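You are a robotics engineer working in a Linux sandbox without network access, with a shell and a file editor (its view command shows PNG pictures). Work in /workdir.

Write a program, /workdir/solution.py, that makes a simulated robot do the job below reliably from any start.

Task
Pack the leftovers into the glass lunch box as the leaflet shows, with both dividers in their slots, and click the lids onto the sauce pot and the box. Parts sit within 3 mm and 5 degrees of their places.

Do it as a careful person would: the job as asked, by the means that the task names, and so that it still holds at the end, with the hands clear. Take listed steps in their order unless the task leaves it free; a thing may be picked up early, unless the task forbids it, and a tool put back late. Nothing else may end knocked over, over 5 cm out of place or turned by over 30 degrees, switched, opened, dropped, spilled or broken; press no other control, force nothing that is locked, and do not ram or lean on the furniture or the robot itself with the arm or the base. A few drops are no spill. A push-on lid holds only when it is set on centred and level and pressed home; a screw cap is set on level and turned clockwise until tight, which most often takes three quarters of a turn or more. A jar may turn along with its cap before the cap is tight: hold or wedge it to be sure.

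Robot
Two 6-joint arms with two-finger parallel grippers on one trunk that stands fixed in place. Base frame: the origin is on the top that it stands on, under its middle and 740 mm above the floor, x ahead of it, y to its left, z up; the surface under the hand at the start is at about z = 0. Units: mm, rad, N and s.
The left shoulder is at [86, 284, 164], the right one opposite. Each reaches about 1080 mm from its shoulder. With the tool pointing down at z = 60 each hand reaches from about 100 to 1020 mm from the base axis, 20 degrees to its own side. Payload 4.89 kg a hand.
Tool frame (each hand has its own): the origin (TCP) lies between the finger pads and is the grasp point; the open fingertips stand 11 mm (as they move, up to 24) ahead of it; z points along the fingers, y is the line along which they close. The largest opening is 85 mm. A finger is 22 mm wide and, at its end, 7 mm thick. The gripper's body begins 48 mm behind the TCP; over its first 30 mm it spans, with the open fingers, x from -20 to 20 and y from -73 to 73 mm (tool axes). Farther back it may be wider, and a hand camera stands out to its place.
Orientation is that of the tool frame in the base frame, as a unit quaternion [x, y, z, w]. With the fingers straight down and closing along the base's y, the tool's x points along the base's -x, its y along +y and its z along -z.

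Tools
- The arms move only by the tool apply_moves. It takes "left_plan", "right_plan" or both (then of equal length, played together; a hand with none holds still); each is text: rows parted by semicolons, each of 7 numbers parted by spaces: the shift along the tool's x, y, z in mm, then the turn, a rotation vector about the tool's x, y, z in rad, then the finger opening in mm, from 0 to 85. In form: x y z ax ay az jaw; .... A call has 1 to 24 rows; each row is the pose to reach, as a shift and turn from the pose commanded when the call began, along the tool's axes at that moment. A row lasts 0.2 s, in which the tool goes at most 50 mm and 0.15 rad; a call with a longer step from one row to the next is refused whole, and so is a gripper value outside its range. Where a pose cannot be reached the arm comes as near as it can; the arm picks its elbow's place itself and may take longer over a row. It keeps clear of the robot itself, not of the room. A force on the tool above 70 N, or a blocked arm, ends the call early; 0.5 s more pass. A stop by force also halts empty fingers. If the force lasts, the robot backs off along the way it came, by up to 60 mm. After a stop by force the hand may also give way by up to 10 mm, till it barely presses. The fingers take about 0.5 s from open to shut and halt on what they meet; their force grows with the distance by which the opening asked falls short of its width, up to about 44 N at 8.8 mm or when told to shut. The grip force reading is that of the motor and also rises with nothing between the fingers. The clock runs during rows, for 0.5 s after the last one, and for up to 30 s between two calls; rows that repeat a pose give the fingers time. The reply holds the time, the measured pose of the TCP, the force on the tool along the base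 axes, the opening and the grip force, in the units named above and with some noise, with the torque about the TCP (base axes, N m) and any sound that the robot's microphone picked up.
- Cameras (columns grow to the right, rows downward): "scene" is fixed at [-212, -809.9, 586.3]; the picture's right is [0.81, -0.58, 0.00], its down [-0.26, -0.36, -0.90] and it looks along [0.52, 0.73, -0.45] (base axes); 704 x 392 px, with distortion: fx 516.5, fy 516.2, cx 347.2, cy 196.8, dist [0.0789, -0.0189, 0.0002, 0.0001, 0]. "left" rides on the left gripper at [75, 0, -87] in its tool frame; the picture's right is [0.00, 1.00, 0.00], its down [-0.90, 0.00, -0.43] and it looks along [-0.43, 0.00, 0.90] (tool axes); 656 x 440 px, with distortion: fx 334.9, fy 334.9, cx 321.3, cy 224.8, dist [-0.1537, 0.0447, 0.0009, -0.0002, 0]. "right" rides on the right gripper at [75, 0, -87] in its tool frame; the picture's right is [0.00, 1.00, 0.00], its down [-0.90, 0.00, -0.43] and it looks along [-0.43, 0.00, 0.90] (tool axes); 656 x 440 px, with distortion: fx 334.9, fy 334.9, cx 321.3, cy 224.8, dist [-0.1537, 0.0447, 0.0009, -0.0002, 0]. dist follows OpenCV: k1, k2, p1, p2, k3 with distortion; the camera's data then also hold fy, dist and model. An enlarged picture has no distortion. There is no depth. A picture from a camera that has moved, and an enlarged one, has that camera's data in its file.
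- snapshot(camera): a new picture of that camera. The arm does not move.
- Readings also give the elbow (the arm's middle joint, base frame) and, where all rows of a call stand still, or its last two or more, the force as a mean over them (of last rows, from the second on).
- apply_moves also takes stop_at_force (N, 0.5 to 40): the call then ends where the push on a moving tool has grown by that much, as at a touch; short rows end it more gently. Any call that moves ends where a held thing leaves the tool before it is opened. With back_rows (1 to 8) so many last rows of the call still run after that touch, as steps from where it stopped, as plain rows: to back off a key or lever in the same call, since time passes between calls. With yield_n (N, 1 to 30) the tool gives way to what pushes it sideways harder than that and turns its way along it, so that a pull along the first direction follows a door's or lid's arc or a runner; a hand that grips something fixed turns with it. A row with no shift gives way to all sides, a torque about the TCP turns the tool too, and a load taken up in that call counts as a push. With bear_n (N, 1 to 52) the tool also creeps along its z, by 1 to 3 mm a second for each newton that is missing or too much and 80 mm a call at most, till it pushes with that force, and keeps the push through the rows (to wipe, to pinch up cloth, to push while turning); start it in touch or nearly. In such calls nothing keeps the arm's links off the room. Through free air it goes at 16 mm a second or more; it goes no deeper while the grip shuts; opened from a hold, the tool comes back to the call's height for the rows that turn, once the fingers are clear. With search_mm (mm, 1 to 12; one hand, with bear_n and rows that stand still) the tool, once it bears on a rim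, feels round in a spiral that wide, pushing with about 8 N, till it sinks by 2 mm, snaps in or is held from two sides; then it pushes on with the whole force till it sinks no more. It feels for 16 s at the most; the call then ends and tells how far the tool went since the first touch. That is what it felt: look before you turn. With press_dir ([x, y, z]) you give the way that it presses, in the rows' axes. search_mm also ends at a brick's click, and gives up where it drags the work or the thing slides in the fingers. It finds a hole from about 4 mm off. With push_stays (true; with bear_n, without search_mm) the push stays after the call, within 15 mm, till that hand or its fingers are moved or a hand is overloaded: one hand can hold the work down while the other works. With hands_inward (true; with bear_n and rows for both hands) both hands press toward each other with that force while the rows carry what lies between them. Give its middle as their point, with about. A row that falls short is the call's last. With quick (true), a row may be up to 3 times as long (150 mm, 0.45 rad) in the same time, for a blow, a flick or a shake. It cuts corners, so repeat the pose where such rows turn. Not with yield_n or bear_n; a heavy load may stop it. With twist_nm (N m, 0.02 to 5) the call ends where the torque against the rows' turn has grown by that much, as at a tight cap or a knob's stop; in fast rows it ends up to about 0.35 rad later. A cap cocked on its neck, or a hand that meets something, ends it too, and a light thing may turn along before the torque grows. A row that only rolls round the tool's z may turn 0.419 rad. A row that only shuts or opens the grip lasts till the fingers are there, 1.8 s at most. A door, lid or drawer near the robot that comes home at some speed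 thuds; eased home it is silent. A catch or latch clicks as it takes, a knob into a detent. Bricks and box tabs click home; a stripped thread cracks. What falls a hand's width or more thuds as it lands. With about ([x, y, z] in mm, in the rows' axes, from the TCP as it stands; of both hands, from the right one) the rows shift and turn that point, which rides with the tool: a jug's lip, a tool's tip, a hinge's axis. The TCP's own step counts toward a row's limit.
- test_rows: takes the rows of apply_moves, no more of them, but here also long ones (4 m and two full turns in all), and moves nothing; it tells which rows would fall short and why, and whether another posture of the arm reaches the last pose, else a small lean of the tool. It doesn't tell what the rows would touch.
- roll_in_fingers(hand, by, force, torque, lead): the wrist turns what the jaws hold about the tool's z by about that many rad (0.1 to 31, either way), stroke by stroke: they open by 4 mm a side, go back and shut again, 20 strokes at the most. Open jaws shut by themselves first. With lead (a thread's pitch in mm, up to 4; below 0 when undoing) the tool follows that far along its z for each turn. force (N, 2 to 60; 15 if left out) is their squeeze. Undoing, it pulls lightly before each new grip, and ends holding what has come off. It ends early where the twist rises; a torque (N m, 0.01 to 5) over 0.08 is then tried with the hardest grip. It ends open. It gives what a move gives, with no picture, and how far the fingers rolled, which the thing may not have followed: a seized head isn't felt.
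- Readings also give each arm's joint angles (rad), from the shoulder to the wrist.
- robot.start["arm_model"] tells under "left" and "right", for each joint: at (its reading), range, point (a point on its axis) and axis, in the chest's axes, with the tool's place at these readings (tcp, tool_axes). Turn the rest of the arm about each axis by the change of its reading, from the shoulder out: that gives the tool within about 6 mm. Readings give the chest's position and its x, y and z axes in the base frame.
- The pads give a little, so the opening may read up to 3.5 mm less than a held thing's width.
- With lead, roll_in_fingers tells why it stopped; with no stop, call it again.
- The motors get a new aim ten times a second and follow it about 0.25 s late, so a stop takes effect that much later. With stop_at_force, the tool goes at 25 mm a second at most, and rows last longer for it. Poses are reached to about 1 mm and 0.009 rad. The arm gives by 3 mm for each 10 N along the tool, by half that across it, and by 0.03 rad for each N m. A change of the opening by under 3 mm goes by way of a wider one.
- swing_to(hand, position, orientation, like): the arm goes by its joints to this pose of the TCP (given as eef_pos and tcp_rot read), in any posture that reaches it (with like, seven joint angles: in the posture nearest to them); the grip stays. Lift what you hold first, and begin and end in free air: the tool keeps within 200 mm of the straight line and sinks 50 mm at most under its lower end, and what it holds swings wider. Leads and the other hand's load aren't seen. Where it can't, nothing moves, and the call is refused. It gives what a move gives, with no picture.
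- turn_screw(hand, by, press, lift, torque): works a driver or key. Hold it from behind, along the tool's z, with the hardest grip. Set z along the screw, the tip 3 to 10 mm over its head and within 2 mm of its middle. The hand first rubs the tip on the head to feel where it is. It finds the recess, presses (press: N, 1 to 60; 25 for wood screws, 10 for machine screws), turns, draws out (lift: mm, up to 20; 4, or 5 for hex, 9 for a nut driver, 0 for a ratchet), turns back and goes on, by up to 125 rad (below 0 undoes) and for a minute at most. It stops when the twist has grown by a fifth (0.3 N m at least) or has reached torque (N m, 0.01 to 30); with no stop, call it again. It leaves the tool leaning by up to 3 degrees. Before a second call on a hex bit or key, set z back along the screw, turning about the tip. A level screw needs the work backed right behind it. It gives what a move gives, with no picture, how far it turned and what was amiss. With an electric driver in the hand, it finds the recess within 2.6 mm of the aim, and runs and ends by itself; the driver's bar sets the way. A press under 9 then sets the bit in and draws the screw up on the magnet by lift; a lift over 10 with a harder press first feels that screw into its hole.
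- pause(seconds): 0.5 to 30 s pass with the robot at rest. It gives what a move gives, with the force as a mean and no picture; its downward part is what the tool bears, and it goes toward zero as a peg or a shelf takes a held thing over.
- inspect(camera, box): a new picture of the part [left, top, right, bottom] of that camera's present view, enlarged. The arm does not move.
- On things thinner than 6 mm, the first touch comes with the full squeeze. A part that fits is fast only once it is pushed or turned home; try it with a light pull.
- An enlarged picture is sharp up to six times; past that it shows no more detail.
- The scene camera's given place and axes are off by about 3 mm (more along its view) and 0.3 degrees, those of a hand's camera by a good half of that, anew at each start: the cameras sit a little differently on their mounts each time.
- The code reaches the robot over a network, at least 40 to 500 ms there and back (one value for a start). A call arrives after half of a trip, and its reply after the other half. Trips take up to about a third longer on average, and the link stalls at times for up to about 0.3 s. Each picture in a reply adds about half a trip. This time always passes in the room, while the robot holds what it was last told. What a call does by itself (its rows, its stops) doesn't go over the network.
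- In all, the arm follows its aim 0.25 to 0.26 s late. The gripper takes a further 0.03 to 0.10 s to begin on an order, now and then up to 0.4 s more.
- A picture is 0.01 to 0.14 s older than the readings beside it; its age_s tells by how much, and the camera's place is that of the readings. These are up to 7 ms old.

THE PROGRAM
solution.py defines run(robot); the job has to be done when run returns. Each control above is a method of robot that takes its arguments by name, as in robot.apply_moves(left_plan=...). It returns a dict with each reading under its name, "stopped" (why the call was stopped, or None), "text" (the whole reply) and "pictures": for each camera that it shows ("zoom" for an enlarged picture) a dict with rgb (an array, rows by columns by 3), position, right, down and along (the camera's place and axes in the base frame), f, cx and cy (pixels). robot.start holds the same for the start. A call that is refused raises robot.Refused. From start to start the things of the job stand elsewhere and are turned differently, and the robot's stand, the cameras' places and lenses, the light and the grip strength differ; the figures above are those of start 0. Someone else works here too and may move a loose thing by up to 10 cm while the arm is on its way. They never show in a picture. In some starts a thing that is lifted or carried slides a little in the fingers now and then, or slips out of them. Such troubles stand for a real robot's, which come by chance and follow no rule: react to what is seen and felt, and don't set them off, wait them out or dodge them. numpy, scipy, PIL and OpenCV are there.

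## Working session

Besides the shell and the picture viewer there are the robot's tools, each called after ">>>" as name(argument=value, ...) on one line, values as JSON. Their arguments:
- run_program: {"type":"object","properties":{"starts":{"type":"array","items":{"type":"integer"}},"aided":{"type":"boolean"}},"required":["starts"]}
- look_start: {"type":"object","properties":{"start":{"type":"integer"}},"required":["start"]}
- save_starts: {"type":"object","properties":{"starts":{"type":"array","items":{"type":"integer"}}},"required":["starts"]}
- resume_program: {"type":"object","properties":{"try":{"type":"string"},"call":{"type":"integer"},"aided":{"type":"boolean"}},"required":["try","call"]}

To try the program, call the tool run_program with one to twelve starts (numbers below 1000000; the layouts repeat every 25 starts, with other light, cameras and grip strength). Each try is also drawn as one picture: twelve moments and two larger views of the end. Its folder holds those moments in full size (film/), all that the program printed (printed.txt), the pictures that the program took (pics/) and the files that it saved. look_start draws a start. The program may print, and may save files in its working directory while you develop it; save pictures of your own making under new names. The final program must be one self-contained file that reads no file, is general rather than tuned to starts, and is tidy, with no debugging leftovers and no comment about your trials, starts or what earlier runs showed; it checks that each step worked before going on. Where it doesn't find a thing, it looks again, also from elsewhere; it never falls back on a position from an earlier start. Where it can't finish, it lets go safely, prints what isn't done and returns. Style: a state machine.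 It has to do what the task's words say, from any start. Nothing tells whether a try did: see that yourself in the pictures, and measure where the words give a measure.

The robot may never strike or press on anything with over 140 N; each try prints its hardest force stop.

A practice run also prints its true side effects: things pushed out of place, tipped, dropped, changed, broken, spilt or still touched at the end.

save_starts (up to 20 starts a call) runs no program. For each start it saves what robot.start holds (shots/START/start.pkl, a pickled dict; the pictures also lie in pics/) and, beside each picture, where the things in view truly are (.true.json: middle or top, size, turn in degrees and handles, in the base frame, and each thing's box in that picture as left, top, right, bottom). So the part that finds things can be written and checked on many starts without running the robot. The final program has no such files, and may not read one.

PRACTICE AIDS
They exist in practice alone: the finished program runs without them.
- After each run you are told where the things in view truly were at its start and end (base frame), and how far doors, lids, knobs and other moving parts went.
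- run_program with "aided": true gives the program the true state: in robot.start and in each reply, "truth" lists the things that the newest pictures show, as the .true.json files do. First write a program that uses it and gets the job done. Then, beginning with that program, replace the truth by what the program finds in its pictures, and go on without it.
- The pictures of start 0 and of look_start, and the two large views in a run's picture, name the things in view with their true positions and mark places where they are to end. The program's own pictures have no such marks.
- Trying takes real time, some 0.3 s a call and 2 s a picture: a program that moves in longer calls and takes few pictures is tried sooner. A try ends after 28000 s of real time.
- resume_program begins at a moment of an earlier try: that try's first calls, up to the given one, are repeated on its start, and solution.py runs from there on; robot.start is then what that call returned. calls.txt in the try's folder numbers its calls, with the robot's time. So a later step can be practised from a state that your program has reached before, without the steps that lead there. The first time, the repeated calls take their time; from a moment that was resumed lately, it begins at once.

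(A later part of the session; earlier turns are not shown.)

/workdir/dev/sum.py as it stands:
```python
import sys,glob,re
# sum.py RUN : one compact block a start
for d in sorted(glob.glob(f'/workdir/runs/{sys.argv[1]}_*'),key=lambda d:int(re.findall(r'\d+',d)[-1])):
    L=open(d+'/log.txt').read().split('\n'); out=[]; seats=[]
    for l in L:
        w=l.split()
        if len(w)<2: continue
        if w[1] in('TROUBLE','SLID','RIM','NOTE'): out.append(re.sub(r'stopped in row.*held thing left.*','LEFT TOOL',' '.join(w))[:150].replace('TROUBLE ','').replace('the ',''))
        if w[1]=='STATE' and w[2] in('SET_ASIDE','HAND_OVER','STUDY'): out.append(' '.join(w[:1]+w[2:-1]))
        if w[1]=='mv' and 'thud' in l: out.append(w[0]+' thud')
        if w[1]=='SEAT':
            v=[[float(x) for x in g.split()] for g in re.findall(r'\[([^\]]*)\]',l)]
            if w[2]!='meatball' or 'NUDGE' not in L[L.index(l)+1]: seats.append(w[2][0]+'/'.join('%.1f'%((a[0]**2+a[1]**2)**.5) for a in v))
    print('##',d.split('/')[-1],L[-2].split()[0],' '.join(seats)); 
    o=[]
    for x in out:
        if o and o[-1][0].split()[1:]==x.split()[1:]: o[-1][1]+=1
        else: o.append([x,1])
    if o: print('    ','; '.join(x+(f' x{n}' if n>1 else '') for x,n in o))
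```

>>> run_program(starts=[65,66,67,68,69,70,71,72,73,74,24], aided=true)

```text
start 65: the program ran to its end; ended at 762 s after 439 calls; force stops 0; side effects: none; picture: runs/038_start65/film.png
truly, at the start (base frame, mm): glass lunch box middle [388.0, -20.0, 30.0], turned -6.0 degrees; divider middle [319.0, 145.0, 31.0], turned -97.0 degrees; divider middle [314.0, 97.0, 31.0], turned -97.0 degrees; meatball middle [148.0, 286.0, 16.0], turned 80.0 degrees; meatball middle [451.0, 165.0, 16.0], turned -107.0 degrees; sauce pot middle [296.0, -186.0, 18.0], turned -171.0 degrees; sauce pot lid middle [376.0, -197.0, 6.0], turned -29.0 degrees; lunch box lid middle [312.0, -399.0, 21.0], turned -22.0 degrees; leaflet middle [612.0, -42.0, 133.0], turned -89.0 degrees; supper plate middle [360.0, 342.0, 10.0], turned -90.0 degrees; drying block middle [316.0, 121.0, 12.0], turned -97.0 degrees
truly, at the end (base frame, mm): glass lunch box middle [388.0, -19.0, 30.0], turned -6.0 degrees; divider middle [418.0, -21.0, 31.0], turned 174.0 degrees; divider middle [356.0, -16.0, 31.0], turned 174.0 degrees; meatball middle [321.0, -50.0, 22.0], turned -142.0 degrees; meatball middle [330.0, 25.0, 22.0], turned -38.0 degrees; meatball middle [326.0, -13.0, 22.0], turned -77.0 degrees; cornbread middle [389.0, -19.0, 23.0], turned -6.0 degrees; sauce pot middle [450.0, -24.0, 24.0], turned -88.0 degrees; sauce pot lid middle [450.0, -24.0, 41.0], turned 58.0 degrees; lunch box lid middle [388.0, -19.0, 70.0], turned -5.0 degrees; supper plate middle [360.0, 342.0, 10.0], turned -90.0 degrees; drying block middle [317.0, 122.0, 12.0], turned -97.0 degrees
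setbacks 0

start 66: the program ran to its end; ended at 596 s after 368 calls; force stops 0; side effects: none; picture: runs/038_start66/film.png
truly, at the start (base frame, mm): glass lunch box middle [281.0, -9.0, 30.0], turned -152.0 degrees; divider middle [222.0, 191.0, 31.0], turned -80.0 degrees; divider middle [231.0, 144.0, 31.0], turned -80.0 degrees; meatball middle [520.0, 269.0, 16.0], turned -135.0 degrees; meatball middle [418.0, 365.0, 21.0], turned 56.0 degrees; meatball middle [223.0, 456.0, 16.0], turned 117.0 degrees; cornbread middle [358.0, 138.0, 17.0], turned -81.0 degrees; sauce pot middle [238.0, -156.0, 18.0], turned -27.0 degrees; sauce pot lid middle [429.0, -171.0, 6.0], turned 148.0 degrees; lunch box lid middle [335.0, -406.0, 21.0], turned 133.0 degrees; leaflet middle [628.0, 4.0, 133.0], turned -90.0 degrees; supper plate middle [360.0, 342.0, 10.0], turned -90.0 degrees; drying block middle [226.0, 168.0, 12.0], turned -80.0 degrees
truly, at the end (base frame, mm): glass lunch box middle [284.0, -10.0, 30.0], turned -151.0 degrees; divider middle [258.0, -25.0, 31.0], turned -151.0 degrees; divider middle [311.0, 6.0, 31.0], turned -151.0 degrees; meatball middle [356.0, -12.0, 22.0], turned 134.0 degrees; meatball middle [338.0, 21.0, 22.0], turned -64.0 degrees; meatball middle [320.0, 54.0, 22.0], turned -39.0 degrees; cornbread middle [284.0, -9.0, 23.0], turned -151.0 degrees; sauce pot middle [229.0, -39.0, 24.0], turned -93.0 degrees; sauce pot lid middle [229.0, -39.0, 41.0], turned 173.0 degrees; lunch box lid middle [284.0, -10.0, 70.0], turned -151.0 degrees; supper plate middle [360.0, 342.0, 10.0], turned -90.0 degrees; drying block middle [226.0, 168.0, 12.0], turned -81.0 degrees
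setbacks 1

start 67: the program ran to its end; ended at 568 s after 379 calls; force stops 0; side effects: none; picture: runs/038_start67/film.png
truly, at the start (base frame, mm): glass lunch box middle [230.0, -19.0, 30.0], turned 84.0 degrees; divider middle [405.0, 103.0, 31.0], turned -66.0 degrees; divider middle [425.0, 59.0, 31.0], turned -66.0 degrees; meatball middle [583.0, 331.0, 16.0], turned -92.0 degrees; meatball middle [93.0, 175.0, 16.0], turned -27.0 degrees; meatball middle [277.0, 445.0, 16.0], turned -116.0 degrees; cornbread middle [494.0, 290.0, 17.0], turned 178.0 degrees; sauce pot middle [224.0, -224.0, 18.0], turned -12.0 degrees; sauce pot lid middle [408.0, -78.0, 6.0], turned -137.0 degrees; lunch box lid middle [431.0, -373.0, 21.0], turned -176.0 degrees; leaflet middle [628.0, -2.0, 133.0], turned -90.0 degrees; drying block middle [415.0, 81.0, 12.0], turned -66.0 degrees; supper plate middle [360.0, 342.0, 10.0], turned -90.0 degrees
truly, at the end (base frame, mm): glass lunch box middle [230.0, -17.0, 30.0], turned 84.0 degrees; divider middle [228.0, -48.0, 31.0], turned -96.0 degrees; divider middle [233.0, 14.0, 31.0], turned -96.0 degrees; meatball middle [238.0, 45.0, 22.0], turned -109.0 degrees; meatball middle [199.0, 48.0, 22.0], turned 41.0 degrees; meatball middle [275.0, 41.0, 22.0], turned -176.0 degrees; cornbread middle [230.0, -17.0, 23.0], turned 84.0 degrees; sauce pot middle [224.0, -78.0, 24.0], turned 53.0 degrees; sauce pot lid middle [224.0, -78.0, 41.0], turned -106.0 degrees; lunch box lid middle [230.0, -17.0, 70.0], turned -96.0 degrees; supper plate middle [360.0, 342.0, 10.0], turned -90.0 degrees; drying block middle [414.0, 83.0, 12.0], turned -66.0 degrees
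setbacks 1

start 68: the program ran to its end; ended at 655 s after 370 calls; force stops 0; side effects: none; picture: runs/038_start68/film.png
truly, at the start (base frame, mm): glass lunch box middle [271.0, 8.0, 30.0], turned 179.0 degrees; divider middle [306.0, 182.0, 31.0], turned -70.0 degrees; divider middle [322.0, 137.0, 31.0], turned -70.0 degrees; meatball middle [364.0, 509.0, 16.0], turned -117.0 degrees; meatball middle [199.0, 176.0, 16.0], turned 18.0 degrees; cornbread middle [461.0, 114.0, 17.0], turned 102.0 degrees; sauce pot middle [299.0, -177.0, 18.0], turned 15.0 degrees; sauce pot lid middle [400.0, -128.0, 6.0], turned -59.0 degrees; lunch box lid middle [276.0, -432.0, 21.0], turned 30.0 degrees; leaflet middle [625.0, 1.0, 133.0], turned -90.0 degrees; supper plate middle [360.0, 342.0, 10.0], turned -90.0 degrees; drying block middle [314.0, 160.0, 12.0], turned -70.0 degrees
truly, at the end (base frame, mm): glass lunch box middle [272.0, 9.0, 30.0], turned 179.0 degrees; divider middle [241.0, 9.0, 31.0], turned 178.0 degrees; divider middle [303.0, 7.0, 31.0], turned -1.0 degrees; meatball middle [334.0, 46.0, 22.0], turned -64.0 degrees; meatball middle [333.0, -31.0, 22.0], turned 174.0 degrees; meatball middle [334.0, 8.0, 22.0], turned 39.0 degrees; cornbread middle [271.0, 9.0, 23.0], turned -1.0 degrees; sauce pot middle [209.0, 11.0, 24.0], turned 106.0 degrees; sauce pot lid middle [209.0, 11.0, 41.0], turned 38.0 degrees; lunch box lid middle [272.0, 9.0, 70.0], turned 179.0 degrees; supper plate middle [360.0, 342.0, 10.0], turned -90.0 degrees; drying block middle [314.0, 158.0, 12.0], turned -70.0 degrees
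setbacks 0

start 69: the program ran to its end; ended at 736 s after 469 calls; force stops 0; side effects: none; picture: runs/038_start69/film.png
truly, at the start (base frame, mm): glass lunch box middle [322.0, -120.0, 30.0], turned -10.0 degrees; divider middle [259.0, 73.0, 31.0], turned -58.0 degrees; divider middle [285.0, 32.0, 31.0], turned -58.0 degrees; meatball middle [395.0, 186.0, 16.0], turned -36.0 degrees; meatball middle [285.0, 304.0, 21.0], turned 5.0 degrees; cornbread middle [119.0, 190.0, 17.0], turned -11.0 degrees; sauce pot middle [142.0, -112.0, 18.0], turned -81.0 degrees; sauce pot lid middle [384.0, 109.0, 6.0], turned -170.0 degrees; lunch box lid middle [271.0, -377.0, 21.0], turned 58.0 degrees; leaflet middle [558.0, -84.0, 133.0], turned -91.0 degrees; supper plate middle [355.0, 317.0, 10.0], turned -115.0 degrees; drying block middle [272.0, 52.0, 12.0], turned -58.0 degrees
truly, at the end (base frame, mm): glass lunch box middle [321.0, -121.0, 30.0], turned -11.0 degrees; divider middle [351.0, -127.0, 31.0], turned -11.0 degrees; divider middle [290.0, -115.0, 31.0], turned -11.0 degrees; meatball middle [261.0, -109.0, 22.0], turned 39.0 degrees; meatball middle [253.0, -149.0, 22.0], turned 15.0 degrees; meatball middle [268.0, -72.0, 22.0], turned -13.0 degrees; cornbread middle [321.0, -121.0, 23.0], turned -11.0 degrees; sauce pot middle [382.0, -134.0, 24.0], turned -26.0 degrees; sauce pot lid middle [382.0, -134.0, 41.0], turned 79.0 degrees; lunch box lid middle [321.0, -121.0, 70.0], turned 169.0 degrees; supper plate middle [355.0, 317.0, 10.0], turned -115.0 degrees; drying block middle [272.0, 52.0, 12.0], turned -58.0 degrees; leaflet middle [558.0, -84.0, 133.0], turned -91.0 degrees
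setbacks 3

start 70: the program ran to its end; ended at 823 s after 492 calls; force stops 0; side effects: none; picture: runs/038_start70/film.png
truly, at the start (base frame, mm): glass lunch box middle [388.0, -79.0, 30.0], turned 113.0 degrees; divider middle [340.0, 165.0, 31.0], turned -114.0 degrees; divider middle [320.0, 121.0, 31.0], turned -114.0 degrees; meatball middle [472.0, 114.0, 16.0], turned -52.0 degrees; meatball middle [449.0, 238.0, 16.0], turned 141.0 degrees; meatball middle [423.0, 514.0, 16.0], turned -70.0 degrees; cornbread middle [177.0, 7.0, 17.0], turned -76.0 degrees; sauce pot middle [172.0, -68.0, 18.0], turned 138.0 degrees; sauce pot lid middle [172.0, -179.0, 6.0], turned 121.0 degrees; lunch box lid middle [348.0, -369.0, 21.0], turned -85.0 degrees; leaflet middle [619.0, 53.0, 133.0], turned -92.0 degrees; supper plate middle [360.0, 342.0, 10.0], turned -90.0 degrees; drying block middle [330.0, 143.0, 12.0], turned -114.0 degrees
truly, at the end (base frame, mm): glass lunch box middle [389.0, -78.0, 30.0], turned 113.0 degrees; divider middle [400.0, -106.0, 31.0], turned -67.0 degrees; divider middle [376.0, -49.0, 31.0], turned -67.0 degrees; meatball middle [400.0, -5.0, 22.0], turned -84.0 degrees; meatball middle [363.0, -20.0, 22.0], turned 154.0 degrees; meatball middle [329.0, -34.0, 22.0], turned -44.0 degrees; cornbread middle [389.0, -78.0, 23.0], turned -67.0 degrees; sauce pot middle [412.0, -134.0, 24.0], turned 147.0 degrees; sauce pot lid middle [412.0, -134.0, 41.0], turned 138.0 degrees; lunch box lid middle [389.0, -78.0, 70.0], turned -67.0 degrees; supper plate middle [360.0, 342.0, 10.0], turned -90.0 degrees; drying block middle [330.0, 142.0, 12.0], turned -114.0 degrees; leaflet middle [619.0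, 53.0, 133.0], turned -92.0 degrees
setbacks 4

start 71: the program ran to its end; ended at 644 s after 355 calls; force stops 0; side effects: none; picture: runs/038_start71/film.png
truly, at the start (base frame, mm): glass lunch box middle [284.0, -48.0, 30.0], turned -89.0 degrees; divider middle [261.0, 145.0, 31.0], turned -95.0 degrees; divider middle [257.0, 97.0, 31.0], turned -95.0 degrees; meatball middle [385.0, 199.0, 16.0], turned -104.0 degrees; meatball middle [349.0, 431.0, 16.0], turned -137.0 degrees; meatball middle [140.0, 118.0, 16.0], turned -27.0 degrees; cornbread middle [385.0, 117.0, 17.0], turned 74.0 degrees; sauce pot middle [426.0, -84.0, 18.0], turned 165.0 degrees; sauce pot lid middle [167.0, -112.0, 6.0], turned 78.0 degrees; lunch box lid middle [334.0, -394.0, 21.0], turned -3.0 degrees; leaflet middle [574.0, -65.0, 133.0], turned -90.0 degrees; supper plate middle [310.0, 292.0, 10.0], turned -90.0 degrees; drying block middle [259.0, 121.0, 12.0], turned -95.0 degrees
truly, at the end (base frame, mm): glass lunch box middle [285.0, -49.0, 30.0], turned -88.0 degrees; divider middle [286.0, -79.0, 31.0], turned -88.0 degrees; meatball middle [321.0, 15.0, 22.0], turned -141.0 degrees; meatball middle [244.0, 13.0, 22.0], turned -123.0 degrees; meatball middle [282.0, 13.0, 22.0], turned -17.0 degrees; cornbread middle [286.0, -48.0, 23.0], turned 93.0 degrees; sauce pot middle [289.0, -111.0, 24.0], turned 139.0 degrees; sauce pot lid middle [289.0, -111.0, 41.0], turned 23.0 degrees; lunch box lid middle [285.0, -49.0, 70.0], turned 92.0 degrees; supper plate middle [310.0, 292.0, 10.0], turned -90.0 degrees; drying block middle [259.0, 119.0, 12.0], turned -95.0 degrees; leaflet middle [574.0, -65.0, 133.0], turned -90.0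 degrees
setbacks 1

start 72: the simulator could not run this start; take another

start 73: the program ran to its end; ended at 494 s after 330 calls; force stops 0; side effects: none; picture: runs/038_start73/film.png
truly, at the start (base frame, mm): glass lunch box middle [242.0, -14.0, 30.0], turned 108.0 degrees; divider middle [305.0, 192.0, 31.0], turned -90.0 degrees; divider middle [305.0, 144.0, 31.0], turned -90.0 degrees; meatball middle [398.0, 350.0, 21.0], turned 60.0 degrees; meatball middle [458.0, 164.0, 16.0], turned -64.0 degrees; cornbread middle [329.0, 278.0, 17.0], turned 153.0 degrees; sauce pot middle [404.0, -138.0, 18.0], turned -104.0 degrees; sauce pot lid middle [379.0, -10.0, 6.0], turned 106.0 degrees; lunch box lid middle [404.0, -351.0, 21.0], turned 143.0 degrees; supper plate middle [421.0, 393.0, 10.0], turned -71.0 degrees; leaflet middle [609.0, 27.0, 133.0], turned -90.0 degrees; drying block middle [305.0, 168.0, 12.0], turned -90.0 degrees
truly, at the end (base frame, mm): glass lunch box middle [243.0, -13.0, 30.0], turned 109.0 degrees; divider middle [254.0, -42.0, 31.0], turned -71.0 degrees; divider middle [232.0, 16.0, 31.0], turned -71.0 degrees; meatball middle [186.0, 33.0, 22.0], turned 45.0 degrees; meatball middle [224.0, 45.0, 22.0], turned 47.0 degrees; meatball middle [258.0, 57.0, 22.0], turned -105.0 degrees; cornbread middle [243.0, -13.0, 23.0], turned 109.0 degrees; sauce pot middle [264.0, -71.0, 24.0], turned -88.0 degrees; sauce pot lid middle [264.0, -71.0, 41.0], turned 150.0 degrees; lunch box lid middle [243.0, -13.0, 70.0], turned -71.0 degrees; supper plate middle [421.0, 393.0, 10.0], turned -71.0 degrees; drying block middle [305.0, 169.0, 12.0], turned -90.0 degrees
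setbacks 0

start 74: the program ran to its end; ended at 566 s after 329 calls; force stops 0; side effects: none; picture: runs/038_start74/film.png
truly, at the start (base frame, mm): glass lunch box middle [206.0, -4.0, 30.0], turned -164.0 degrees; divider middle [390.0, 74.0, 31.0], turned -66.0 degrees; divider middle [410.0, 30.0, 31.0], turned -66.0 degrees; meatball middle [338.0, 200.0, 16.0], turned 61.0 degrees; meatball middle [325.0, 300.0, 21.0], turned 35.0 degrees; cornbread middle [526.0, 287.0, 17.0], turned 34.0 degrees; sauce pot middle [438.0, -133.0, 18.0], turned 81.0 degrees; sauce pot lid middle [206.0, -195.0, 6.0], turned -141.0 degrees; lunch box lid middle [345.0, -409.0, 21.0], turned 42.0 degrees; leaflet middle [606.0, -31.0, 133.0], turned -90.0 degrees; drying block middle [400.0, 52.0, 12.0], turned -66.0 degrees; supper plate middle [355.0, 358.0, 10.0], turned -88.0 degrees
truly, at the end (base frame, mm): glass lunch box middle [209.0, -5.0, 30.0], turned -163.0 degrees; divider middle [180.0, -14.0, 31.0], turned 17.0 degrees; divider middle [239.0, 5.0, 31.0], turned 17.0 degrees; meatball middle [269.0, 14.0, 22.0], turned 18.0 degrees; meatball middle [258.0, 50.0, 22.0], turned -161.0 degrees; meatball middle [280.0, -25.0, 22.0], turned -16.0 degrees; cornbread middle [210.0, -4.0, 23.0], turned 17.0 degrees; sauce pot middle [150.0, -23.0, 24.0], turned -171.0 degrees; sauce pot lid middle [150.0, -23.0, 41.0], turned -37.0 degrees; lunch box lid middle [209.0, -5.0, 70.0], turned -163.0 degrees; supper plate middle [355.0, 358.0, 10.0], turned -88.0 degrees; drying block middle [400.0, 53.0, 12.0], turned -66.0 degrees
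setbacks 0

start 24: the program ran to its end; ended at 554 s after 358 calls; force stops 0; side effects: none; picture: runs/038_start24/film.png
truly, at the start (base frame, mm): glass lunch box middle [206.0, -4.0, 30.0], turned -164.0 degrees; divider middle [390.0, 74.0, 31.0], turned -66.0 degrees; divider middle [410.0, 30.0, 31.0], turned -66.0 degrees; meatball middle [338.0, 200.0, 16.0], turned 61.0 degrees; meatball middle [151.0, 251.0, 16.0], turned -39.0 degrees; meatball middle [325.0, 300.0, 21.0], turned 35.0 degrees; cornbread middle [526.0, 287.0, 17.0], turned 34.0 degrees; sauce pot middle [438.0, -133.0, 18.0], turned 81.0 degrees; sauce pot lid middle [206.0, -195.0, 6.0], turned -141.0 degrees; lunch box lid middle [345.0, -409.0, 21.0], turned 42.0 degrees; leaflet middle [606.0, -31.0, 133.0], turned -90.0 degrees; supper plate middle [355.0, 358.0, 10.0], turned -88.0 degrees; drying block middle [400.0, 52.0, 12.0], turned -66.0 degrees
truly, at the end (base frame, mm): glass lunch box middle [207.0, -3.0, 30.0], turned -164.0 degrees; divider middle [236.0, 6.0, 31.0], turned 16.0 degrees; divider middle [178.0, -12.0, 31.0], turned 16.0 degrees; meatball middle [267.0, 14.0, 22.0], turned 27.0 degrees; meatball middle [256.0, 50.0, 22.0], turned -164.0 degrees; meatball middle [278.0, -22.0, 22.0], turned -13.0 degrees; cornbread middle [207.0, -3.0, 23.0], turned 17.0 degrees; sauce pot middle [147.0, -22.0, 24.0], turned -174.0 degrees; sauce pot lid middle [147.0, -22.0, 41.0], turned -40.0 degrees; lunch box lid middle [207.0, -3.0, 70.0], turned -164.0 degrees; supper plate middle [355.0, 358.0, 10.0], turned -88.0 degrees; drying block middle [400.0, 52.0, 12.0], turned -66.0 degrees
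setbacks 0
```

```bash
cd /workdir && python3 dev/sum.py 038 | cut -c1-220 | head -120; cat dev/err.py; ls runs/038_start65 runs/038_start72
```

```text
## 038_start24 358 d1.6/1.6 d0.8/0.9 m0.7/0.5 m0.9/0.9 m0.4/0.8 c0.3/1.0 s1.3/1.7 p1.2/0.8 m0.8/0.5 m1.3/1.8 m0.5/0.8 c0.4/1.0 p1.2/0.8 b0.0/0.0
## 038_start65 439 d1.5/0.3 d1.9/1.5 m1.7/1.1 m0.6/0.2 m0.8/0.5 c0.6/1.0 s0.9/1.5 p1.1/1.5 m1.2/1.1 m0.5/0.8 m1.1/0.5 c0.2/1.0 p1.2/1.5 b0.0/0.0
     56 RIM 0; 59 RIM 1.2; 62 RIM -1.2; 65 RIM 0.4; 69 RIM -0.4; 122 SET_ASIDE meatball
## 038_start66 368 d1.0/0.9 d1.1/1.6 m0.4/1.0 m0.8/1.5 m1.6/0.7 c0.8/1.0 s0.3/0.7 p1.1/0.4 m0.1/0.0 m0.9/1.4 m1.7/0.7 c1.3/1.0 p0.9/0.4 b0.0/0.0
     137 NOTE off wall [-0.5 -1.7]; 204 meatball is not where it was
## 038_start67 379 d0.6/1.3 d2.3/1.3 d1.2/0.9 m1.1/1.2 m0.2/0.8 m1.1/0.5 c0.8/0.0 s0.4/0.5 p1.3/1.3 m1.1/1.2 m0.5/1.1 m1.0/1.5 c1.3/0.0 p1.3/1.3 b0.0/0.0
     81 SLID [0.52 0.78 3.907 0. 0.001 0.002]; 117 SET_ASIDE meatball; 275 sauce pot is not where it was
## 038_start68 370 d1.6/1.1 d0.6/0.5 m0.7/0.4 m1.1/0.4 m0.9/0.5 c1.2/1.4 s0.4/1.0 p1.4/1.0 m0.7/0.4 m0.8/1.4 m0.8/0.5 c0.9/1.4 p1.7/1.0 b0.0/0.0
     105 SET_ASIDE meatball; 211 NOTE off wall [-0.4 2.4]
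## 038_start69 469 d0.3/0.7 d0.6/0.7 m1.5/2.3 m0.4/2.0 m2.0/0.3 m1.1/1.3 c0.4/0.0 s0.5/0.3 p1.1/1.1 m1.7/2.8 m0.6/1.2 m1.4/1.7 c1.1/0.0 p1.1/1.1 b0.0/0.0
     81 divider met something on its way in; 113 SET_ASIDE meatball; 114 LEFT TOOL; 131 STUDY meatball x3; 298 NOTE adjust 37 8 [-62.8 -0.2 22.8] -137; 311 fingers missed meatball; 345 SET_ASIDE cornbread; 367 SLID [ 0.2
## 038_start70 492 d0.4/0.5 d1.0/1.2 m2.1/1.5 m0.6/1.1 m1.2/0.8 c0.2/0.0 s0.8/0.8 p1.2/1.6 m1.1/1.5 m0.6/1.1 m1.3/0.8 c0.9/0.0 p1.1/1.6 b0.0/0.0
     98 meatball is not where it was x4; 228 NOTE off wall [-1. -2.9]; 242 NOTE off wall [-1.1 -2.1]; 256 NOTE off wall [-1.3 -2.1]; 356 NOTE off wall [ 2.6 -0.9]
## 038_start71 355 d0.6/0.5 d2.2/1.1 m0.9/0.4 m0.4/1.4 m1.1/1.4 c1.3/1.4 s1.1/0.9 p1.2/0.9 m1.0/0.9 m0.5/0.4 m1.2/1.4 c1.9/1.4 p1.5/0.9 b0.0/0.0
     228 cornbread is not where it was
## 038_start73 330 d0.7/0.8 d1.2/1.5 m0.8/0.9 m0.5/1.6 m1.2/1.7 c0.2/0.0 s0.8/1.3 p1.5/1.3 m0.1/0.6 m1.0/1.9 m1.7/1.7 c0.9/0.0 p1.6/1.3 b0.0/0.0
## 038_start74 329 d0.1/1.3 d0.7/0.9 m1.2/0.9 m0.6/0.4 m1.2/0.7 c0.7/1.0 s0.5/0.8 p0.6/0.8 m0.8/0.4 m0.4/1.5 m1.4/0.7 c0.7/1.0 p0.4/0.8 b0.0/0.0
     75 SLID [-1.912 -0.544 13.845 -0. -0.018 0.001]
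import sys,numpy as np
# stdin lines: start bx by yaw | d x y ... (d divider, m ball, c cornbread, p pot)
for l in sys.stdin:
    h,r=l.split('|'); s,bx,by,yaw=map(float,h.split()); w=r.split(); it=[(w[i],np.array([float(w[i+1])-bx,float(w[i+2])-by])) for i in range(0,len(w),3)]
    a=np.radians(yaw); R=np.array([[np.cos(a),np.sin(a)],[-np.sin(a),np.cos(a)]]); it=[(k,R@p) for k,p in it]
    sg=np.sign([p[0] for k,p in it if k=='m'][0])
    P={'d':[(31,0),(-31,0)],'m':[(62.5*sg,y) for y in(-38.5,0,38.5)],'c':[(0,0)],'p':[(-62.5*sg,0)]}
    e=[(k,min(np.hypot(*(p-q)) for q in P[k])) for k,p in it]
    print(int(s),' '.join(f'{k}{x:.1f}' for k,x in e),'max %.1f'%max(x for _,x in e))
runs/038_start65:
calls.txt
film
film.png
log.txt
looks.pkl
pics
printed.txt
solution.pyls: cannot access 'runs/038_start72': No such file or directory
```

```bash
cd /workdir && grep -v "  mv\| mv " runs/038_start70/log.txt | sed -n 1,90p | cut -c1-200
```

```text
  0 STATE SURVEY None 0.0
 20 cand leaflet [ 429. -299. 0.] 5.02 2.56
 20 cand leaflet [ 434. -305. 0.] 5.26 2.59
 20 cand leaflet [619. 54. 0.] 8.07 0.79
 20 cand leaflet [619. 54. 0.] 8.09 0.81
 20 cand leaflet [620. 52. 0.] 8.13 0.88
 20 cand box lid [ 348. -369. 20.] 10.43 0.51
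 20 cand box lid [377. 140. 20.] 2.45 8.52
 20 cand lunch box [389. -79. 30.] 10.31 0.08
 20 cand lunch box [284. 140. 30.] 0.52 6.33
 20 cand drying block with both dividers [331. 143. 12.] 5.03 0.5
 20 cand drying block with both dividers [330. 143. 12.] 4.97 0.51
 20 cand drying block with both dividers [331. 143. 12.] 5.03 0.47
 20 cand cornbread [177. 6. 13.] 4.48 0.05
 20 cand cornbread [336. 141. 23.] 0.54 0.47
 20 cand drying block [333. 143. 12.] 6.3 0.11
 20 cand pot lid [ 172. -180. 6.] 6.35 0.0
 20 cand pot lid [165. -72. 6.] 3.53 2.02
 20 cand sauce pot [172. -70. 18.] 6.94 0.01
 20 cand meatball [450. 238. 12.] 8.64 0.17
 20 cand meatball [473. 115. 12.] 6.35 0.07
 20 cand meatball [423. 516. 12.] 3.93 0.01
 20 cand meatball [474. 115. 10.] 6.38 0.06
 20 cand meatball [423. 516. 14.] 3.87 0.01
 20 cand meatball [423. 516. 13.] 3.91 0.01
 20 plate 0.75
 20 wall 0.04 (np.float64(586.0), np.float64(89.5))
 20 wall 0.04 (np.float64(730.0), np.float64(0.0))
 20 fit track divider [340.2 163.9 30.5] tilt 0.0 q 0.49 ERR [ 0.2 -1.1 -0.5] y-0.9 truetilt 0
 20 fit track divider [320.3 120. 30.5] tilt 0.0 q 0.53 ERR [ 0.3 -1. -0.5] y-0.7 truetilt 0
 20 fit track meatball [449.1 237.7 16. ] tilt 0.0 q 0.83 ERR [ 0.1 -0.3 0. ] truetilt 0
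 20 fit track meatball [472.3 113.4 16. ] tilt 0.0 q 0.87 ERR [ 0.3 -0.6 0. ] truetilt 0
 20 fit track meatball [422.8 514.5 16. ] tilt 0.0 q 0.98 ERR [-0.2 0.5 0. ] truetilt 0
 20 fit track cornbread [177.4 5.5 17. ] tilt 0.0 q 0.84 ERR [ 0.4 -1.5 0. ] y0.9 truetilt 0
 20 fit track sauce pot [172.5 -69.7 18. ] tilt 0.0 q 0.72 ERR [ 0.5 -1.7 0. ] truetilt 0
 20 fit track pot lid [ 172.2 -180.7 5.5] tilt 0.0 q 0.78 ERR [ 0.2 -1.7 -0.5] truetilt 0
 20 fit track box lid [ 348.6 -371.7 20.5] tilt 0.0 q 0.76 ERR [ 0.6 -2.7 -0.5] y-0.1 truetilt 0
 20 fit survey leaflet [619.2 54.4 0. ] tilt 0.0 q None 
 20 fit survey plate [360. 338. 9.5] tilt 0.0 q None ERR [ 0. -4. -0.5] y-90.0 truetilt 0
 20 fit survey drying block [330.6 143. 12. ] tilt 0.0 q None 
 20 fit survey lunch box [389.1 -80.4 30. ] tilt 0.0 q None ERR [ 1.1 -1.4 0. ] y-0.5 truetilt 0
 20 fit survey divider [340.4 164.9 30.5] tilt 0.0 q None ERR [ 0.4 -0.1 -0.5] y-0.2 truetilt 0
 20 fit survey divider [320.7 121.1 30.5] tilt 0.0 q None ERR [ 0.7 0.1 -0.5] y-0.2 truetilt 0
 20 fit survey meatball [449.1 237.7 16. ] tilt 0.0 q None ERR [ 0.1 -0.3 0. ] truetilt 0
 20 fit survey meatball [472.3 113.4 16. ] tilt 0.0 q None ERR [ 0.3 -0.6 0. ] truetilt 0
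 20 fit survey meatball [422.8 514.5 16. ] tilt 0.0 q None ERR [-0.2 0.5 0. ] truetilt 0
 20 fit survey cornbread [177.4 5.5 17. ] tilt 0.0 q None ERR [ 0.4 -1.5 0. ] y0.9 truetilt 0
 20 fit survey sauce pot [172.5 -69.7 18. ] tilt 0.0 q None ERR [ 0.5 -1.7 0. ] truetilt 0
 20 fit survey pot lid [ 172.2 -180.7 5.5] tilt 0.0 q None ERR [ 0.2 -1.7 -0.5] truetilt 0
 20 fit survey box lid [ 348.6 -371.7 20.5] tilt 0.0 q None ERR [ 0.6 -2.7 -0.5] y-0.1 truetilt 0
 20 STATE CALIBRATE None 24.1
 36 eyes [array([-0.2, -1.1, -1.1, -0.3, -1.3, -0.7]), array([-0.2, -0.2, 0.1, 0.6, 3.9, 1.9])]
 36 cand leaflet [618. 55. 0.] 8.16 0.74
 36 cand leaflet [618. 55. 0.] 8.1 0.69
 36 cand leaflet [618. 55. 0.] 8.22 0.77
 36 cand box lid [ 346. -370. 20.] 10.46 0.49
 36 cand box lid [372. 142. 20.] 2.56 8.69
 36 cand lunch box [388. -80. 30.] 10.18 0.04
 36 cand drying block with both dividers [329. 143. 12.] 5.09 0.37
 36 cand drying block with both dividers [330. 143. 12.] 5.13 0.38
 36 cand cornbread [177. 6. 19.] 4.42 0.05
 36 cand cornbread [330. 146. 19.] 0.44 0.46
 36 cand drying block [331. 143. 12.] 6.4 0.09
 36 cand pot lid [ 172. -180. 6.] 6.4 0.0
 36 cand pot lid [163. -71. 6.] 3.49 2.32
 36 cand sauce pot [171. -69. 18.] 7.06 0.0
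 36 cand meatball [449. 237. 15.] 8.63 0.12
 36 cand meatball [472. 114. 15.] 6.37 0.03
 36 cand meatball [422. 516. 13.] 4.04 0.02
 36 cand meatball [472. 114. 16.] 6.36 0.04
 36 cand meatball [421. 514. 15.] 3.98 0.03
 36 cand meatball [422. 515. 13.] 4.06 0.03
 36 plate 0.84
 36 wall 0.04 (np.float64(584.0), np.float64(89.99999999999999))
 36 wall 0.04 (np.float64(730.0), np.float64(0.0))
 36 fit track divider [320.1 121.1 30.5] tilt 0.0 q 0.83 ERR [ 0.1 0.1 -0.5] y-0.3 truetilt 0
 36 fit track divider [339.7 165. 30.5] tilt 0.0 q 0.91 ERR [-0.3 0. -0.5] y-0.7 truetilt 0
 36 fit track meatball [448.6 237.4 16. ] tilt 0.0 q 0.93 ERR [-0.4 -0.6 0. ] truetilt 0
 36 fit track meatball [471.5 113.7 16. ] tilt 0.0 q 1.0 ERR [-0.5 -0.3 0. ] truetilt 0
 36 fit track meatball [421.8 514. 16. ] tilt 0.0 q 1.0 ERR [-1.2 0. 0. ] truetilt 0
 36 fit track cornbread [176.9 6.1 17. ] tilt 0.0 q 1.0 ERR [-0.1 -0.9 0. ] y-0.3 truetilt 0
 36 fit track sauce pot [171.5 -69. 18. ] tilt 0.0 q 0.98 ERR [-0.5 -1. 0. ] truetilt 0
 36 fit track pot lid [ 171.8 -179.8 5.5] tilt 0.0 q 1.0 ERR [-0.2 -0.8 -0.5] truetilt 0
 36 fit track box lid [ 347.9 -370.2 20.5] tilt 0.0 q 0.98 ERR [-0.1 -1.2 -0.5] y-0.1 truetilt 0
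 36 fit survey leaflet [619.2 54.4 0. ] tilt 0.0 q None ERR [ 0.2 1.4 -133. ] y-89.7 truetilt 0
 36 fit survey plate [360. 340. 9.5] tilt 0.0 q None ERR [ 0. -2. -0.5] y-90.0 truetilt 0
 36 fit survey drying block [330.1 143.4 12. ] tilt 0.0 q None ERR [0.1 0.4 0. ] y0.6 truetilt 0
 36 fit survey lunch box [388.1 -79.8 30. ] tilt 0.0 q None ERR [ 0.1 -0.8 0. ] y-0.3 truetilt 0
 36 fit survey divider [320.1 121.1 30.5] tilt 0.0 q None ERR [ 0.1 0.1 -0.5] y-0.3 truetilt 0
 36 fit survey divider [339.7 165. 30.5] tilt 0.0 q None ERR [-0.3 0. -0.5] y-0.7 truetilt 0
```

```bash
cd /workdir && grep -v " mv " runs/038_start69/log.txt | sed -n 14,130p | cut -c1-180
```

```text
 20 cand cornbread [271. 53. 16.] 0.9 0.52
 20 cand drying block [274. 53. 12.] 6.51 0.17
 20 cand pot lid [385. 108. 6.] 11.6 0.0
 20 cand pot lid [ 132. -121. 6.] 3.57 2.17
 20 cand sauce pot [ 141. -114. 18.] 6.88 0.01
 20 cand meatball [397. 186. 12.] 9.1 0.03
 20 cand meatball [286. 306. 15.] 7.45 0.06
 20 cand meatball [100. 277. 12.] 4.45 0.05
 20 cand meatball [286. 306. 15.] 7.43 0.06
 20 cand meatball [100. 277. 12.] 4.46 0.06
 20 cand meatball [100. 277. 12.] 4.45 0.06
 20 plate 0.71
 20 wall 0.039 (np.float64(532.0), np.float64(89.99999999999999))
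 20 wall 0.04 (np.float64(680.0), np.float64(0.0))
 20 fit track divider [285.3 30.2 30.5] tilt 0.0 q 0.57 ERR [ 0.3 -1.8 -0.5] y-1.1 truetilt 0
 20 fit track divider [259.8 70.3 30.5] tilt 0.0 q 0.53 ERR [ 0.8 -2.7 -0.5] y-0.9 truetilt 0
 20 fit track meatball [396. 184.1 16. ] tilt 0.0 q 0.92 ERR [ 1. -1.9 0. ] truetilt 0
 20 fit track meatball [285.5 304.5 21. ] tilt 0.0 q 0.87 ERR [0.5 0.5 0. ] truetilt 0
 20 fit track meatball [100.7 276.6 16. ] tilt 0.0 q 0.8 ERR [-184.3 -27.4 -5. ] truetilt 0
 20 fit track cornbread [120.1 189.5 17. ] tilt 0.0 q 0.81 ERR [ 1.1 -0.5 0. ] y0.0 truetilt 0
 20 fit track sauce pot [ 141.2 -114.1 18. ] tilt 0.0 q 0.83 ERR [-0.8 -2.1 0. ] truetilt 0
 20 fit track pot lid [385.7 107.4 5.5] tilt 0.0 q 0.7 ERR [ 1.7 -1.6 -0.5] truetilt 0
 20 fit track box lid [ 271.4 -379.8 20.5] tilt 0.0 q 0.77 ERR [ 0.4 -2.8 -0.5] y0.2 truetilt 0
 20 fit survey leaflet [559.1 -86.3 0. ] tilt 0.0 q None ERR [ 1.1 -2.3 -133. ] y89.8 truetilt 0
 20 fit survey plate [356. 314. 9.5] tilt 0.0 q None ERR [ 1. -3. -0.5] y-65.0 truetilt 0
 20 fit survey drying block [272. 49.6 12. ] tilt 0.0 q None 
 20 fit survey lunch box [ 322.5 -122.7 30. ] tilt 0.0 q None ERR [ 0.5 -2.7 0. ] y0.3 truetilt 0
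 20 fit survey divider [284.7 29.2 30.5] tilt 0.0 q None ERR [-0.3 -2.8 -0.5] y-0.1 truetilt 0
 20 fit survey divider [259.3 70. 30.5] tilt 0.0 q None ERR [ 0.3 -3. -0.5] y-0.1 truetilt 0
 20 fit survey meatball [396. 184.1 16. ] tilt 0.0 q None ERR [ 1. -1.9 0. ] truetilt 0
 20 fit survey meatball [285.5 304.5 21. ] tilt 0.0 q None ERR [0.5 0.5 0. ] truetilt 0
 20 fit survey meatball [100.7 276.6 16. ] tilt 0.0 q None ERR [-184.3 -27.4 -5. ] truetilt 0
 20 fit survey cornbread [120.1 189.5 17. ] tilt 0.0 q None ERR [ 1.1 -0.5 0. ] y0.0 truetilt 0
 20 fit survey sauce pot [ 141.2 -114.1 18. ] tilt 0.0 q None ERR [-0.8 -2.1 0. ] truetilt 0
 20 fit survey pot lid [385.7 107.4 5.5] tilt 0.0 q None ERR [ 1.7 -1.6 -0.5] truetilt 0
 20 fit survey box lid [ 271.4 -379.8 20.5] tilt 0.0 q None ERR [ 0.4 -2.8 -0.5] y0.2 truetilt 0
 20 STATE CALIBRATE None 21.5
 36 eyes [array([-0.4, -2. , -0.1, -3.5, 0.2, -4.5]), array([ 1.8, -1.6, 0.1, -0.5, 1.9, -0.7])]
 36 cand leaflet [558. -84. 0.] 7.6 0.65
 36 cand leaflet [558. -84. 0.] 7.56 0.63
 36 cand leaflet [558. -83. 0.] 7.6 0.66
 36 cand box lid [ 269. -378. 20.] 9.27 0.54
 36 cand box lid [210. 63. 20.] 1.54 6.27
 36 cand lunch box [ 323. -121. 30.] 11.13 0.09
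 36 cand drying block with both dividers [273. 53. 12.] 3.82 0.83
 36 cand drying block with both dividers [273. 54. 12.] 3.82 0.83
 36 cand drying block with both dividers [261. 46. 12.] 3.33 1.07
 36 cand cornbread [120. 190. 20.] 4.93 0.04
 36 cand cornbread [275. 54. 18.] 0.87 0.51
 36 cand drying block [273. 50. 12.] 6.78 0.21
 36 cand pot lid [384. 109. 6.] 11.73 0.0
 36 cand pot lid [ 131. -118. 6.] 3.5 2.37
 36 cand sauce pot [ 141. -112. 18.] 7.01 0.0
 36 cand meatball [395. 186. 15.] 9.19 0.0
 36 cand meatball [285. 304. 19.] 7.52 0.02
 36 cand meatball [101. 276. 16.] 4.47 0.01
 36 cand meatball [285. 304. 21.] 7.48 0.03
 36 cand meatball [100. 276. 16.] 4.47 0.02
 36 cand meatball [100. 276. 16.] 4.47 0.02
 36 plate 0.78
 36 wall 0.04 (np.float64(538.0), np.float64(89.5))
 36 wall 0.04 (np.float64(678.0), np.float64(0.0))
 36 fit track divider [284.9 31.4 30.5] tilt 0.0 q 0.9 ERR [-0.1 -0.6 -0.5] y0.2 truetilt 0
 36 fit track divider [258.7 72. 30.5] tilt 0.0 q 0.93 ERR [-0.3 -1. -0.5] y-0.1 truetilt 0
 36 fit track meatball [394.9 185.6 16. ] tilt 0.0 q 1.0 ERR [-0.1 -0.4 0. ] truetilt 0
 36 fit track meatball [284.8 303.9 21. ] tilt 0.0 q 1.0 ERR [-0.2 -0.1 0. ] truetilt 0
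 36 fit track meatball [100. 275.8 16. ] tilt 0.0 q 0.98 ERR [-185. -28.2 -5. ] truetilt 0
 36 fit track cornbread [119.5 189.9 17. ] tilt 0.0 q 0.95 ERR [ 0.5 -0.1 0. ] y-0.1 truetilt 0
 36 fit track sauce pot [ 141. -112.9 18. ] tilt 0.0 q 0.94 ERR [-1. -0.9 0. ] truetilt 0
 36 fit track pot lid [384.6 108.7 5.5] tilt 0.0 q 1.0 ERR [ 0.6 -0.3 -0.5] truetilt 0
 36 fit track box lid [ 270.8 -377.4 20.5] tilt 0.0 q 0.94 ERR [-0.2 -0.4 -0.5] y0.1 truetilt 0
 36 fit survey leaflet [559.1 -86.3 0. ] tilt 0.0 q None ERR [ 1.1 -2.3 -133. ] y89.8 truetilt 0
 36 fit survey plate [354. 314. 9.5] tilt 0.0 q None ERR [-1. -3. -0.5] y-65.0 truetilt 0
 36 fit survey drying block [273.1 53.1 12. ] tilt 0.0 q None ERR [1.1 1.1 0. ] y0.4 truetilt 0
 36 fit survey lunch box [ 322.1 -120.7 30. ] tilt 0.0 q None ERR [ 0.1 -0.7 0. ] y0.0 truetilt 0
 36 fit survey divider [284.9 31.4 30.5] tilt 0.0 q None ERR [-0.1 -0.6 -0.5] y0.2 truetilt 0
 36 fit survey divider [258.7 72. 30.5] tilt 0.0 q None ERR [-0.3 -1. -0.5] y-0.1 truetilt 0
 36 fit survey meatball [394.9 185.6 16. ] tilt 0.0 q None ERR [-0.1 -0.4 0. ] truetilt 0
 36 fit survey meatball [284.8 303.9 21. ] tilt 0.0 q None ERR [-0.2 -0.1 0. ] truetilt 0
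 36 fit survey meatball [100. 275.8 16. ] tilt 0.0 q None ERR [-185. -28.2 -5. ] truetilt 0
 36 fit survey cornbread [119.5 189.9 17. ] tilt 0.0 q None ERR [ 0.5 -0.1 0. ] y-0.1 truetilt 0
 36 fit survey sauce pot [ 141. -112.9 18. ] tilt 0.0 q None ERR [-1. -0.9 0. ] truetilt 0
 36 fit survey pot lid [384.6 108.7 5.5] tilt 0.0 q None ERR [ 0.6 -0.3 -0.5] truetilt 0
 36 fit survey box lid [ 270.8 -377.4 20.5] tilt 0.0 q None ERR [-0.2 -0.4 -0.5] y0.1 truetilt 0
 36 STATE CHOOSE None 66.4
 36 STATE PICK divider 66.4
 37 test every row is in reach
 37 grasp right cost 38/15 open 20 tilt 0
 39 fit track divider [284.7 31.8 30.5] tilt 0.0 q 0.98 ERR [-0.3 -0.2 -0.5] y0.0 truetilt 0
 41 fit track divider [285.2 32.2 30.5] tilt 0.0 q 0.99 ERR [ 0.2 0.2 -0.5] y-0.0 truetilt 0
 49 STATE CARRY divider 93.3
 51 fit track lunch box [ 322.3 -120.4 30. ] tilt 0.0 q 0.96 ERR [ 0.3 -0.4 0. ] y-0.1 truetilt 0
 52 fit held divider [ 292.3 -115.7 95.6] tilt 0.2 q 1.0 ERR [ 0.3 0.3 -1.4] y0.1 truetilt 0
 52 fit prior divider [ 291.8 -115.3 96.6] tilt 0.1 q 1.0 ERR [-0.2 0.7 -0.4] y0.0 truetilt 0
 52 landing [0. 0. 0.] 0 0 0.0
 54 STATE SET_IN divider 98.2
 57 touch at [ 1.2 0.5 -0.9]
 59 STATE CHECK divider 108.1
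 61 fit track lunch box [ 322. -120.6 30. ] tilt 0.0 q 0.98 ERR [ 0. -0.6 0. ] y-0.0 truetilt 0
 61 fit track divider [ 291.8 -115.2 30.5] tilt 0.0 q 0.98 ERR [-0.2 -0.2 -0.5] y-0.2 truetilt 0
 61 SEAT divider seen [ 0.3 -0. 0. ] TRUE [ 0.6 -0.3 0.5] yaw 0.0 tilt 0
 61 STATE CHOOSE divider 109.3
 61 STATE PICK divider 109.3
 62 test every row is in reach
 62 grasp right cost 39/15 open 20 tilt 0
 64 fit track divider [259.4 72.5 30.5] tilt 0.0 q 0.97 ERR [ 0.4 -0.5 -0.5] y0.2 truetilt 0
 66 fit track divider [259.3 72.8 30.5] tilt 0.0 q 0.98 ERR [ 0.3 -0.2 -0.5] y0.1 truetilt 0
 72 STATE CARRY divider 124.4
 74 fit track lunch box [ 322.2 -120.7 30. ] tilt 0.0 q 0.9 ERR [ 0.2 -0.7 0. ] y-0.1 truetilt 0
 75 fit held divider [ 352.1 -127.1 96.3] tilt 0.5 q 1.0 ERR [ 0.1 -0.1 -0.7] y-0.1 truetilt 0
 75 fit prior divider [ 351.6 -126.8 97.1] tilt 0.4 q 1.0 ERR [-0.4 0.2 0.1] y-0.1 truetilt 0
 75 landing [0. 0. 0.] 0 0 0.0
 79 STATE SET_IN divider 131.3
 81 touch at [0.6 0.5 5.6]
 81 TROUBLE the divider met something on its way in
 81 STATE RECOVER divider 136.0
 84 cand lunch box [ 319. -120. 30.] 2.36 0.02
```

```bash
cd /workdir && grep -v " mv \|cand \|fit survey\|wall 0\|plate 0" runs/038_start70/log.txt | awk '$1>=90 && $1<=262' | cut -c1-150 | grep -v "track lunch\|track cornb\|track sauce\|track pot\|track box\|track div"
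```

```text
 91 SEAT divider seen [-0.1 -1. 0. ] TRUE [-0. -1.2 0.5] yaw 0.0 tilt 0
 91 STATE CHOOSE divider 161.2
 91 STATE PICK meatball 161.2
 92 test every row is in reach
 92 grasp left cost 165/58 open 49 tilt 15
 94 fit track meatball [421.5 513.5 16. ] tilt 0.0 q 1.0 ERR [-1.5 -0.5 0. ] truetilt 0
 96 fit track meatball [421.5 513.5 16. ] tilt 0.0 q 0.0 ERR [65.5 31.5 0. ] truetilt 48
 98 fit track meatball [421.5 513.5 16. ] tilt 0.0 q 0.0 ERR [49.5 27.5 0. ] truetilt 107
 98 TROUBLE the meatball is not where it was
 98 STATE RECOVER meatball 174.0
 99 STATE SURVEY meatball 176.0
115 fit track meatball [448.6 237.5 16. ] tilt 0.0 q 0.91 ERR [-0.4 -0.5 0. ] truetilt 0
115 fit track meatball [471.6 113.7 16. ] tilt 0.0 q 1.0 ERR [-0.4 -0.3 0. ] truetilt 0
115 fit track meatball [374.7 486.6 16. ] tilt 0.0 q 0.63 ERR [2.7 0.6 0. ] truetilt 107
115 STATE CHOOSE meatball 197.2
115 STATE PICK meatball 197.2
117 test every row is in reach
117 grasp left cost 95/22 open 49 tilt 15
119 fit track meatball [376. 486.7 16. ] tilt 0.0 q 0.59 ERR [4. 0.7 0. ] truetilt 107
121 fit track meatball [375.3 485.8 16. ] tilt 0.0 q 0.59 ERR [ 3.3 -0.2 0. ] truetilt 107
121 TROUBLE the meatball is not where it was
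121 STATE RECOVER meatball 218.3
121 STATE SURVEY meatball 218.3
137 fit track meatball [448.7 237.4 16. ] tilt 0.0 q 0.94 ERR [-0.3 -0.6 0. ] truetilt 0
137 fit track meatball [471.6 113.6 16. ] tilt 0.0 q 1.0 ERR [-0.4 -0.4 0. ] truetilt 0
137 fit track meatball [374.7 486.6 16. ] tilt 0.0 q 0.62 ERR [2.7 0.6 0. ] truetilt 107
137 STATE CHOOSE meatball 240.1
137 STATE PICK meatball 240.1
139 test every row is in reach
139 grasp left cost 95/22 open 49 tilt 15
141 fit track meatball [375.9 486.6 16. ] tilt 0.0 q 0.55 ERR [3.9 0.6 0. ] truetilt 107
143 fit track meatball [375.3 485.7 16. ] tilt 0.0 q 0.61 ERR [ 3.3 -0.3 0. ] truetilt 107
145 fit track meatball [375.7 486.7 16. ] tilt 0.0 q 0.56 ERR [3.7 0.7 0. ] truetilt 107
147 fit track meatball [375.3 486.3 16. ] tilt 0.0 q 0.54 ERR [3.3 0.3 0. ] truetilt 107
147 TROUBLE the meatball is not where it was
147 STATE RECOVER meatball 265.0
148 STATE SURVEY meatball 266.9
164 fit track meatball [448.5 237.2 16. ] tilt 0.0 q 0.94 ERR [-0.5 -0.8 0. ] truetilt 0
164 fit track meatball [471.6 113.6 16. ] tilt 0.0 q 1.0 ERR [-0.4 -0.4 0. ] truetilt 0
164 fit track meatball [374.5 486.4 16. ] tilt 0.0 q 0.62 ERR [2.5 0.4 0. ] truetilt 107
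164 STATE CHOOSE meatball 288.2
164 STATE PICK meatball 288.2
166 test every row is in reach
166 grasp left cost 101/22 open 49 tilt 15
168 fit track meatball [376.8 486.5 16. ] tilt 0.0 q 0.54 ERR [4.8 0.5 0. ] truetilt 107
170 fit track meatball [375.5 485.5 16. ] tilt 0.0 q 0.58 ERR [ 3.5 -0.5 0. ] truetilt 107
170 TROUBLE the meatball is not where it was
170 STATE RECOVER meatball 310.9
170 STATE SURVEY meatball 310.9
186 fit track meatball [448.5 237.1 16. ] tilt 0.0 q 0.93 ERR [-0.5 -0.9 0. ] truetilt 0
186 fit track meatball [471.5 113.6 16. ] tilt 0.0 q 1.0 ERR [-0.5 -0.4 0. ] truetilt 0
186 fit track meatball [374.8 486.2 16. ] tilt 0.0 q 0.63 ERR [2.8 0.2 0. ] truetilt 107
186 STATE CHOOSE meatball 332.2
186 STATE PICK meatball 332.2
188 test every row is in reach
188 grasp left cost 101/22 open 49 tilt 15
190 fit track meatball [374.5 485.7 16. ] tilt 0.0 q 0.66 ERR [ 2.5 -0.3 0. ] truetilt 107
192 fit track meatball [374.4 486.7 16. ] tilt 0.0 q 0.67 ERR [2.4 0.7 0. ] truetilt 107
197 STATE CARRY meatball 363.2
199 landing [ 0. 13.5 1. ] 180 9 38.7
200 STATE SET_IN meatball 369.8
206 touch at [ 0.6 -0.1 -1.3]
208 STATE CHECK meatball 382.9
210 fit track meatball [341.3 -31.8 22. ] tilt 0.0 q 0.79 ERR [1.3 0.2 0. ] truetilt 107
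210 SEAT meatball seen [ 1.4 13.8 -0. ] TRUE [ 1.4 12.3 0. ] yaw 28.0 tilt 107
210 STATE NUDGE meatball 384.5
216 pushed to [ 0.3 -0.7 0.2]
217 STATE CHECK meatball 397.4
219 fit track meatball [331.2 -34.5 22. ] tilt 0.0 q 0.81 ERR [-0.8 -0.5 0. ] truetilt 107
219 SEAT meatball seen [0.3 3.4 0. ] TRUE [0.1 4.1 0. ] yaw 25.0 tilt 107
219 STATE NUDGE meatball 400.6
225 pushed to [-0.9 0.6 0.1]
226 STATE CHECK meatball 415.0
228 fit track meatball [324.8 -35.9 22. ] tilt 0.0 q 0.93 ERR [-2.2 -0.9 0. ] truetilt 107
228 SEAT meatball seen [-1. -2.9 0. ] TRUE [-0.9 -0.8 0. ] yaw 22.0 tilt 107
228 STATE NUDGE meatball 418.4
228 NOTE off wall [-1. -2.9]
239 pushed to [-0. -0. -0.4]
240 STATE CHECK meatball 439.0
242 fit track meatball [325.4 -35.1 22. ] tilt 0.0 q 0.94 ERR [-1.6 -0.1 0. ] truetilt 107
242 SEAT meatball seen [-1.1 -2.1 0. ] TRUE [-0.9 -0.8 0. ] yaw 23.0 tilt 107
242 STATE NUDGE meatball 440.4
242 NOTE off wall [-1.1 -2.1]
253 pushed to [-0.9 -0.2 -0.7]
254 STATE CHECK meatball 458.8
256 fit track meatball [325.3 -35.2 22. ] tilt 0.0 q 0.98 ERR [-1.7 -0.2 0. ] truetilt 107
256 SEAT meatball seen [-1.3 -2.1 0. ] TRUE [-0.9 -0.8 0. ] yaw 23.0 tilt 107
256 STATE NUDGE meatball 460.1
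256 NOTE off wall [-1.3 -2.1]
```

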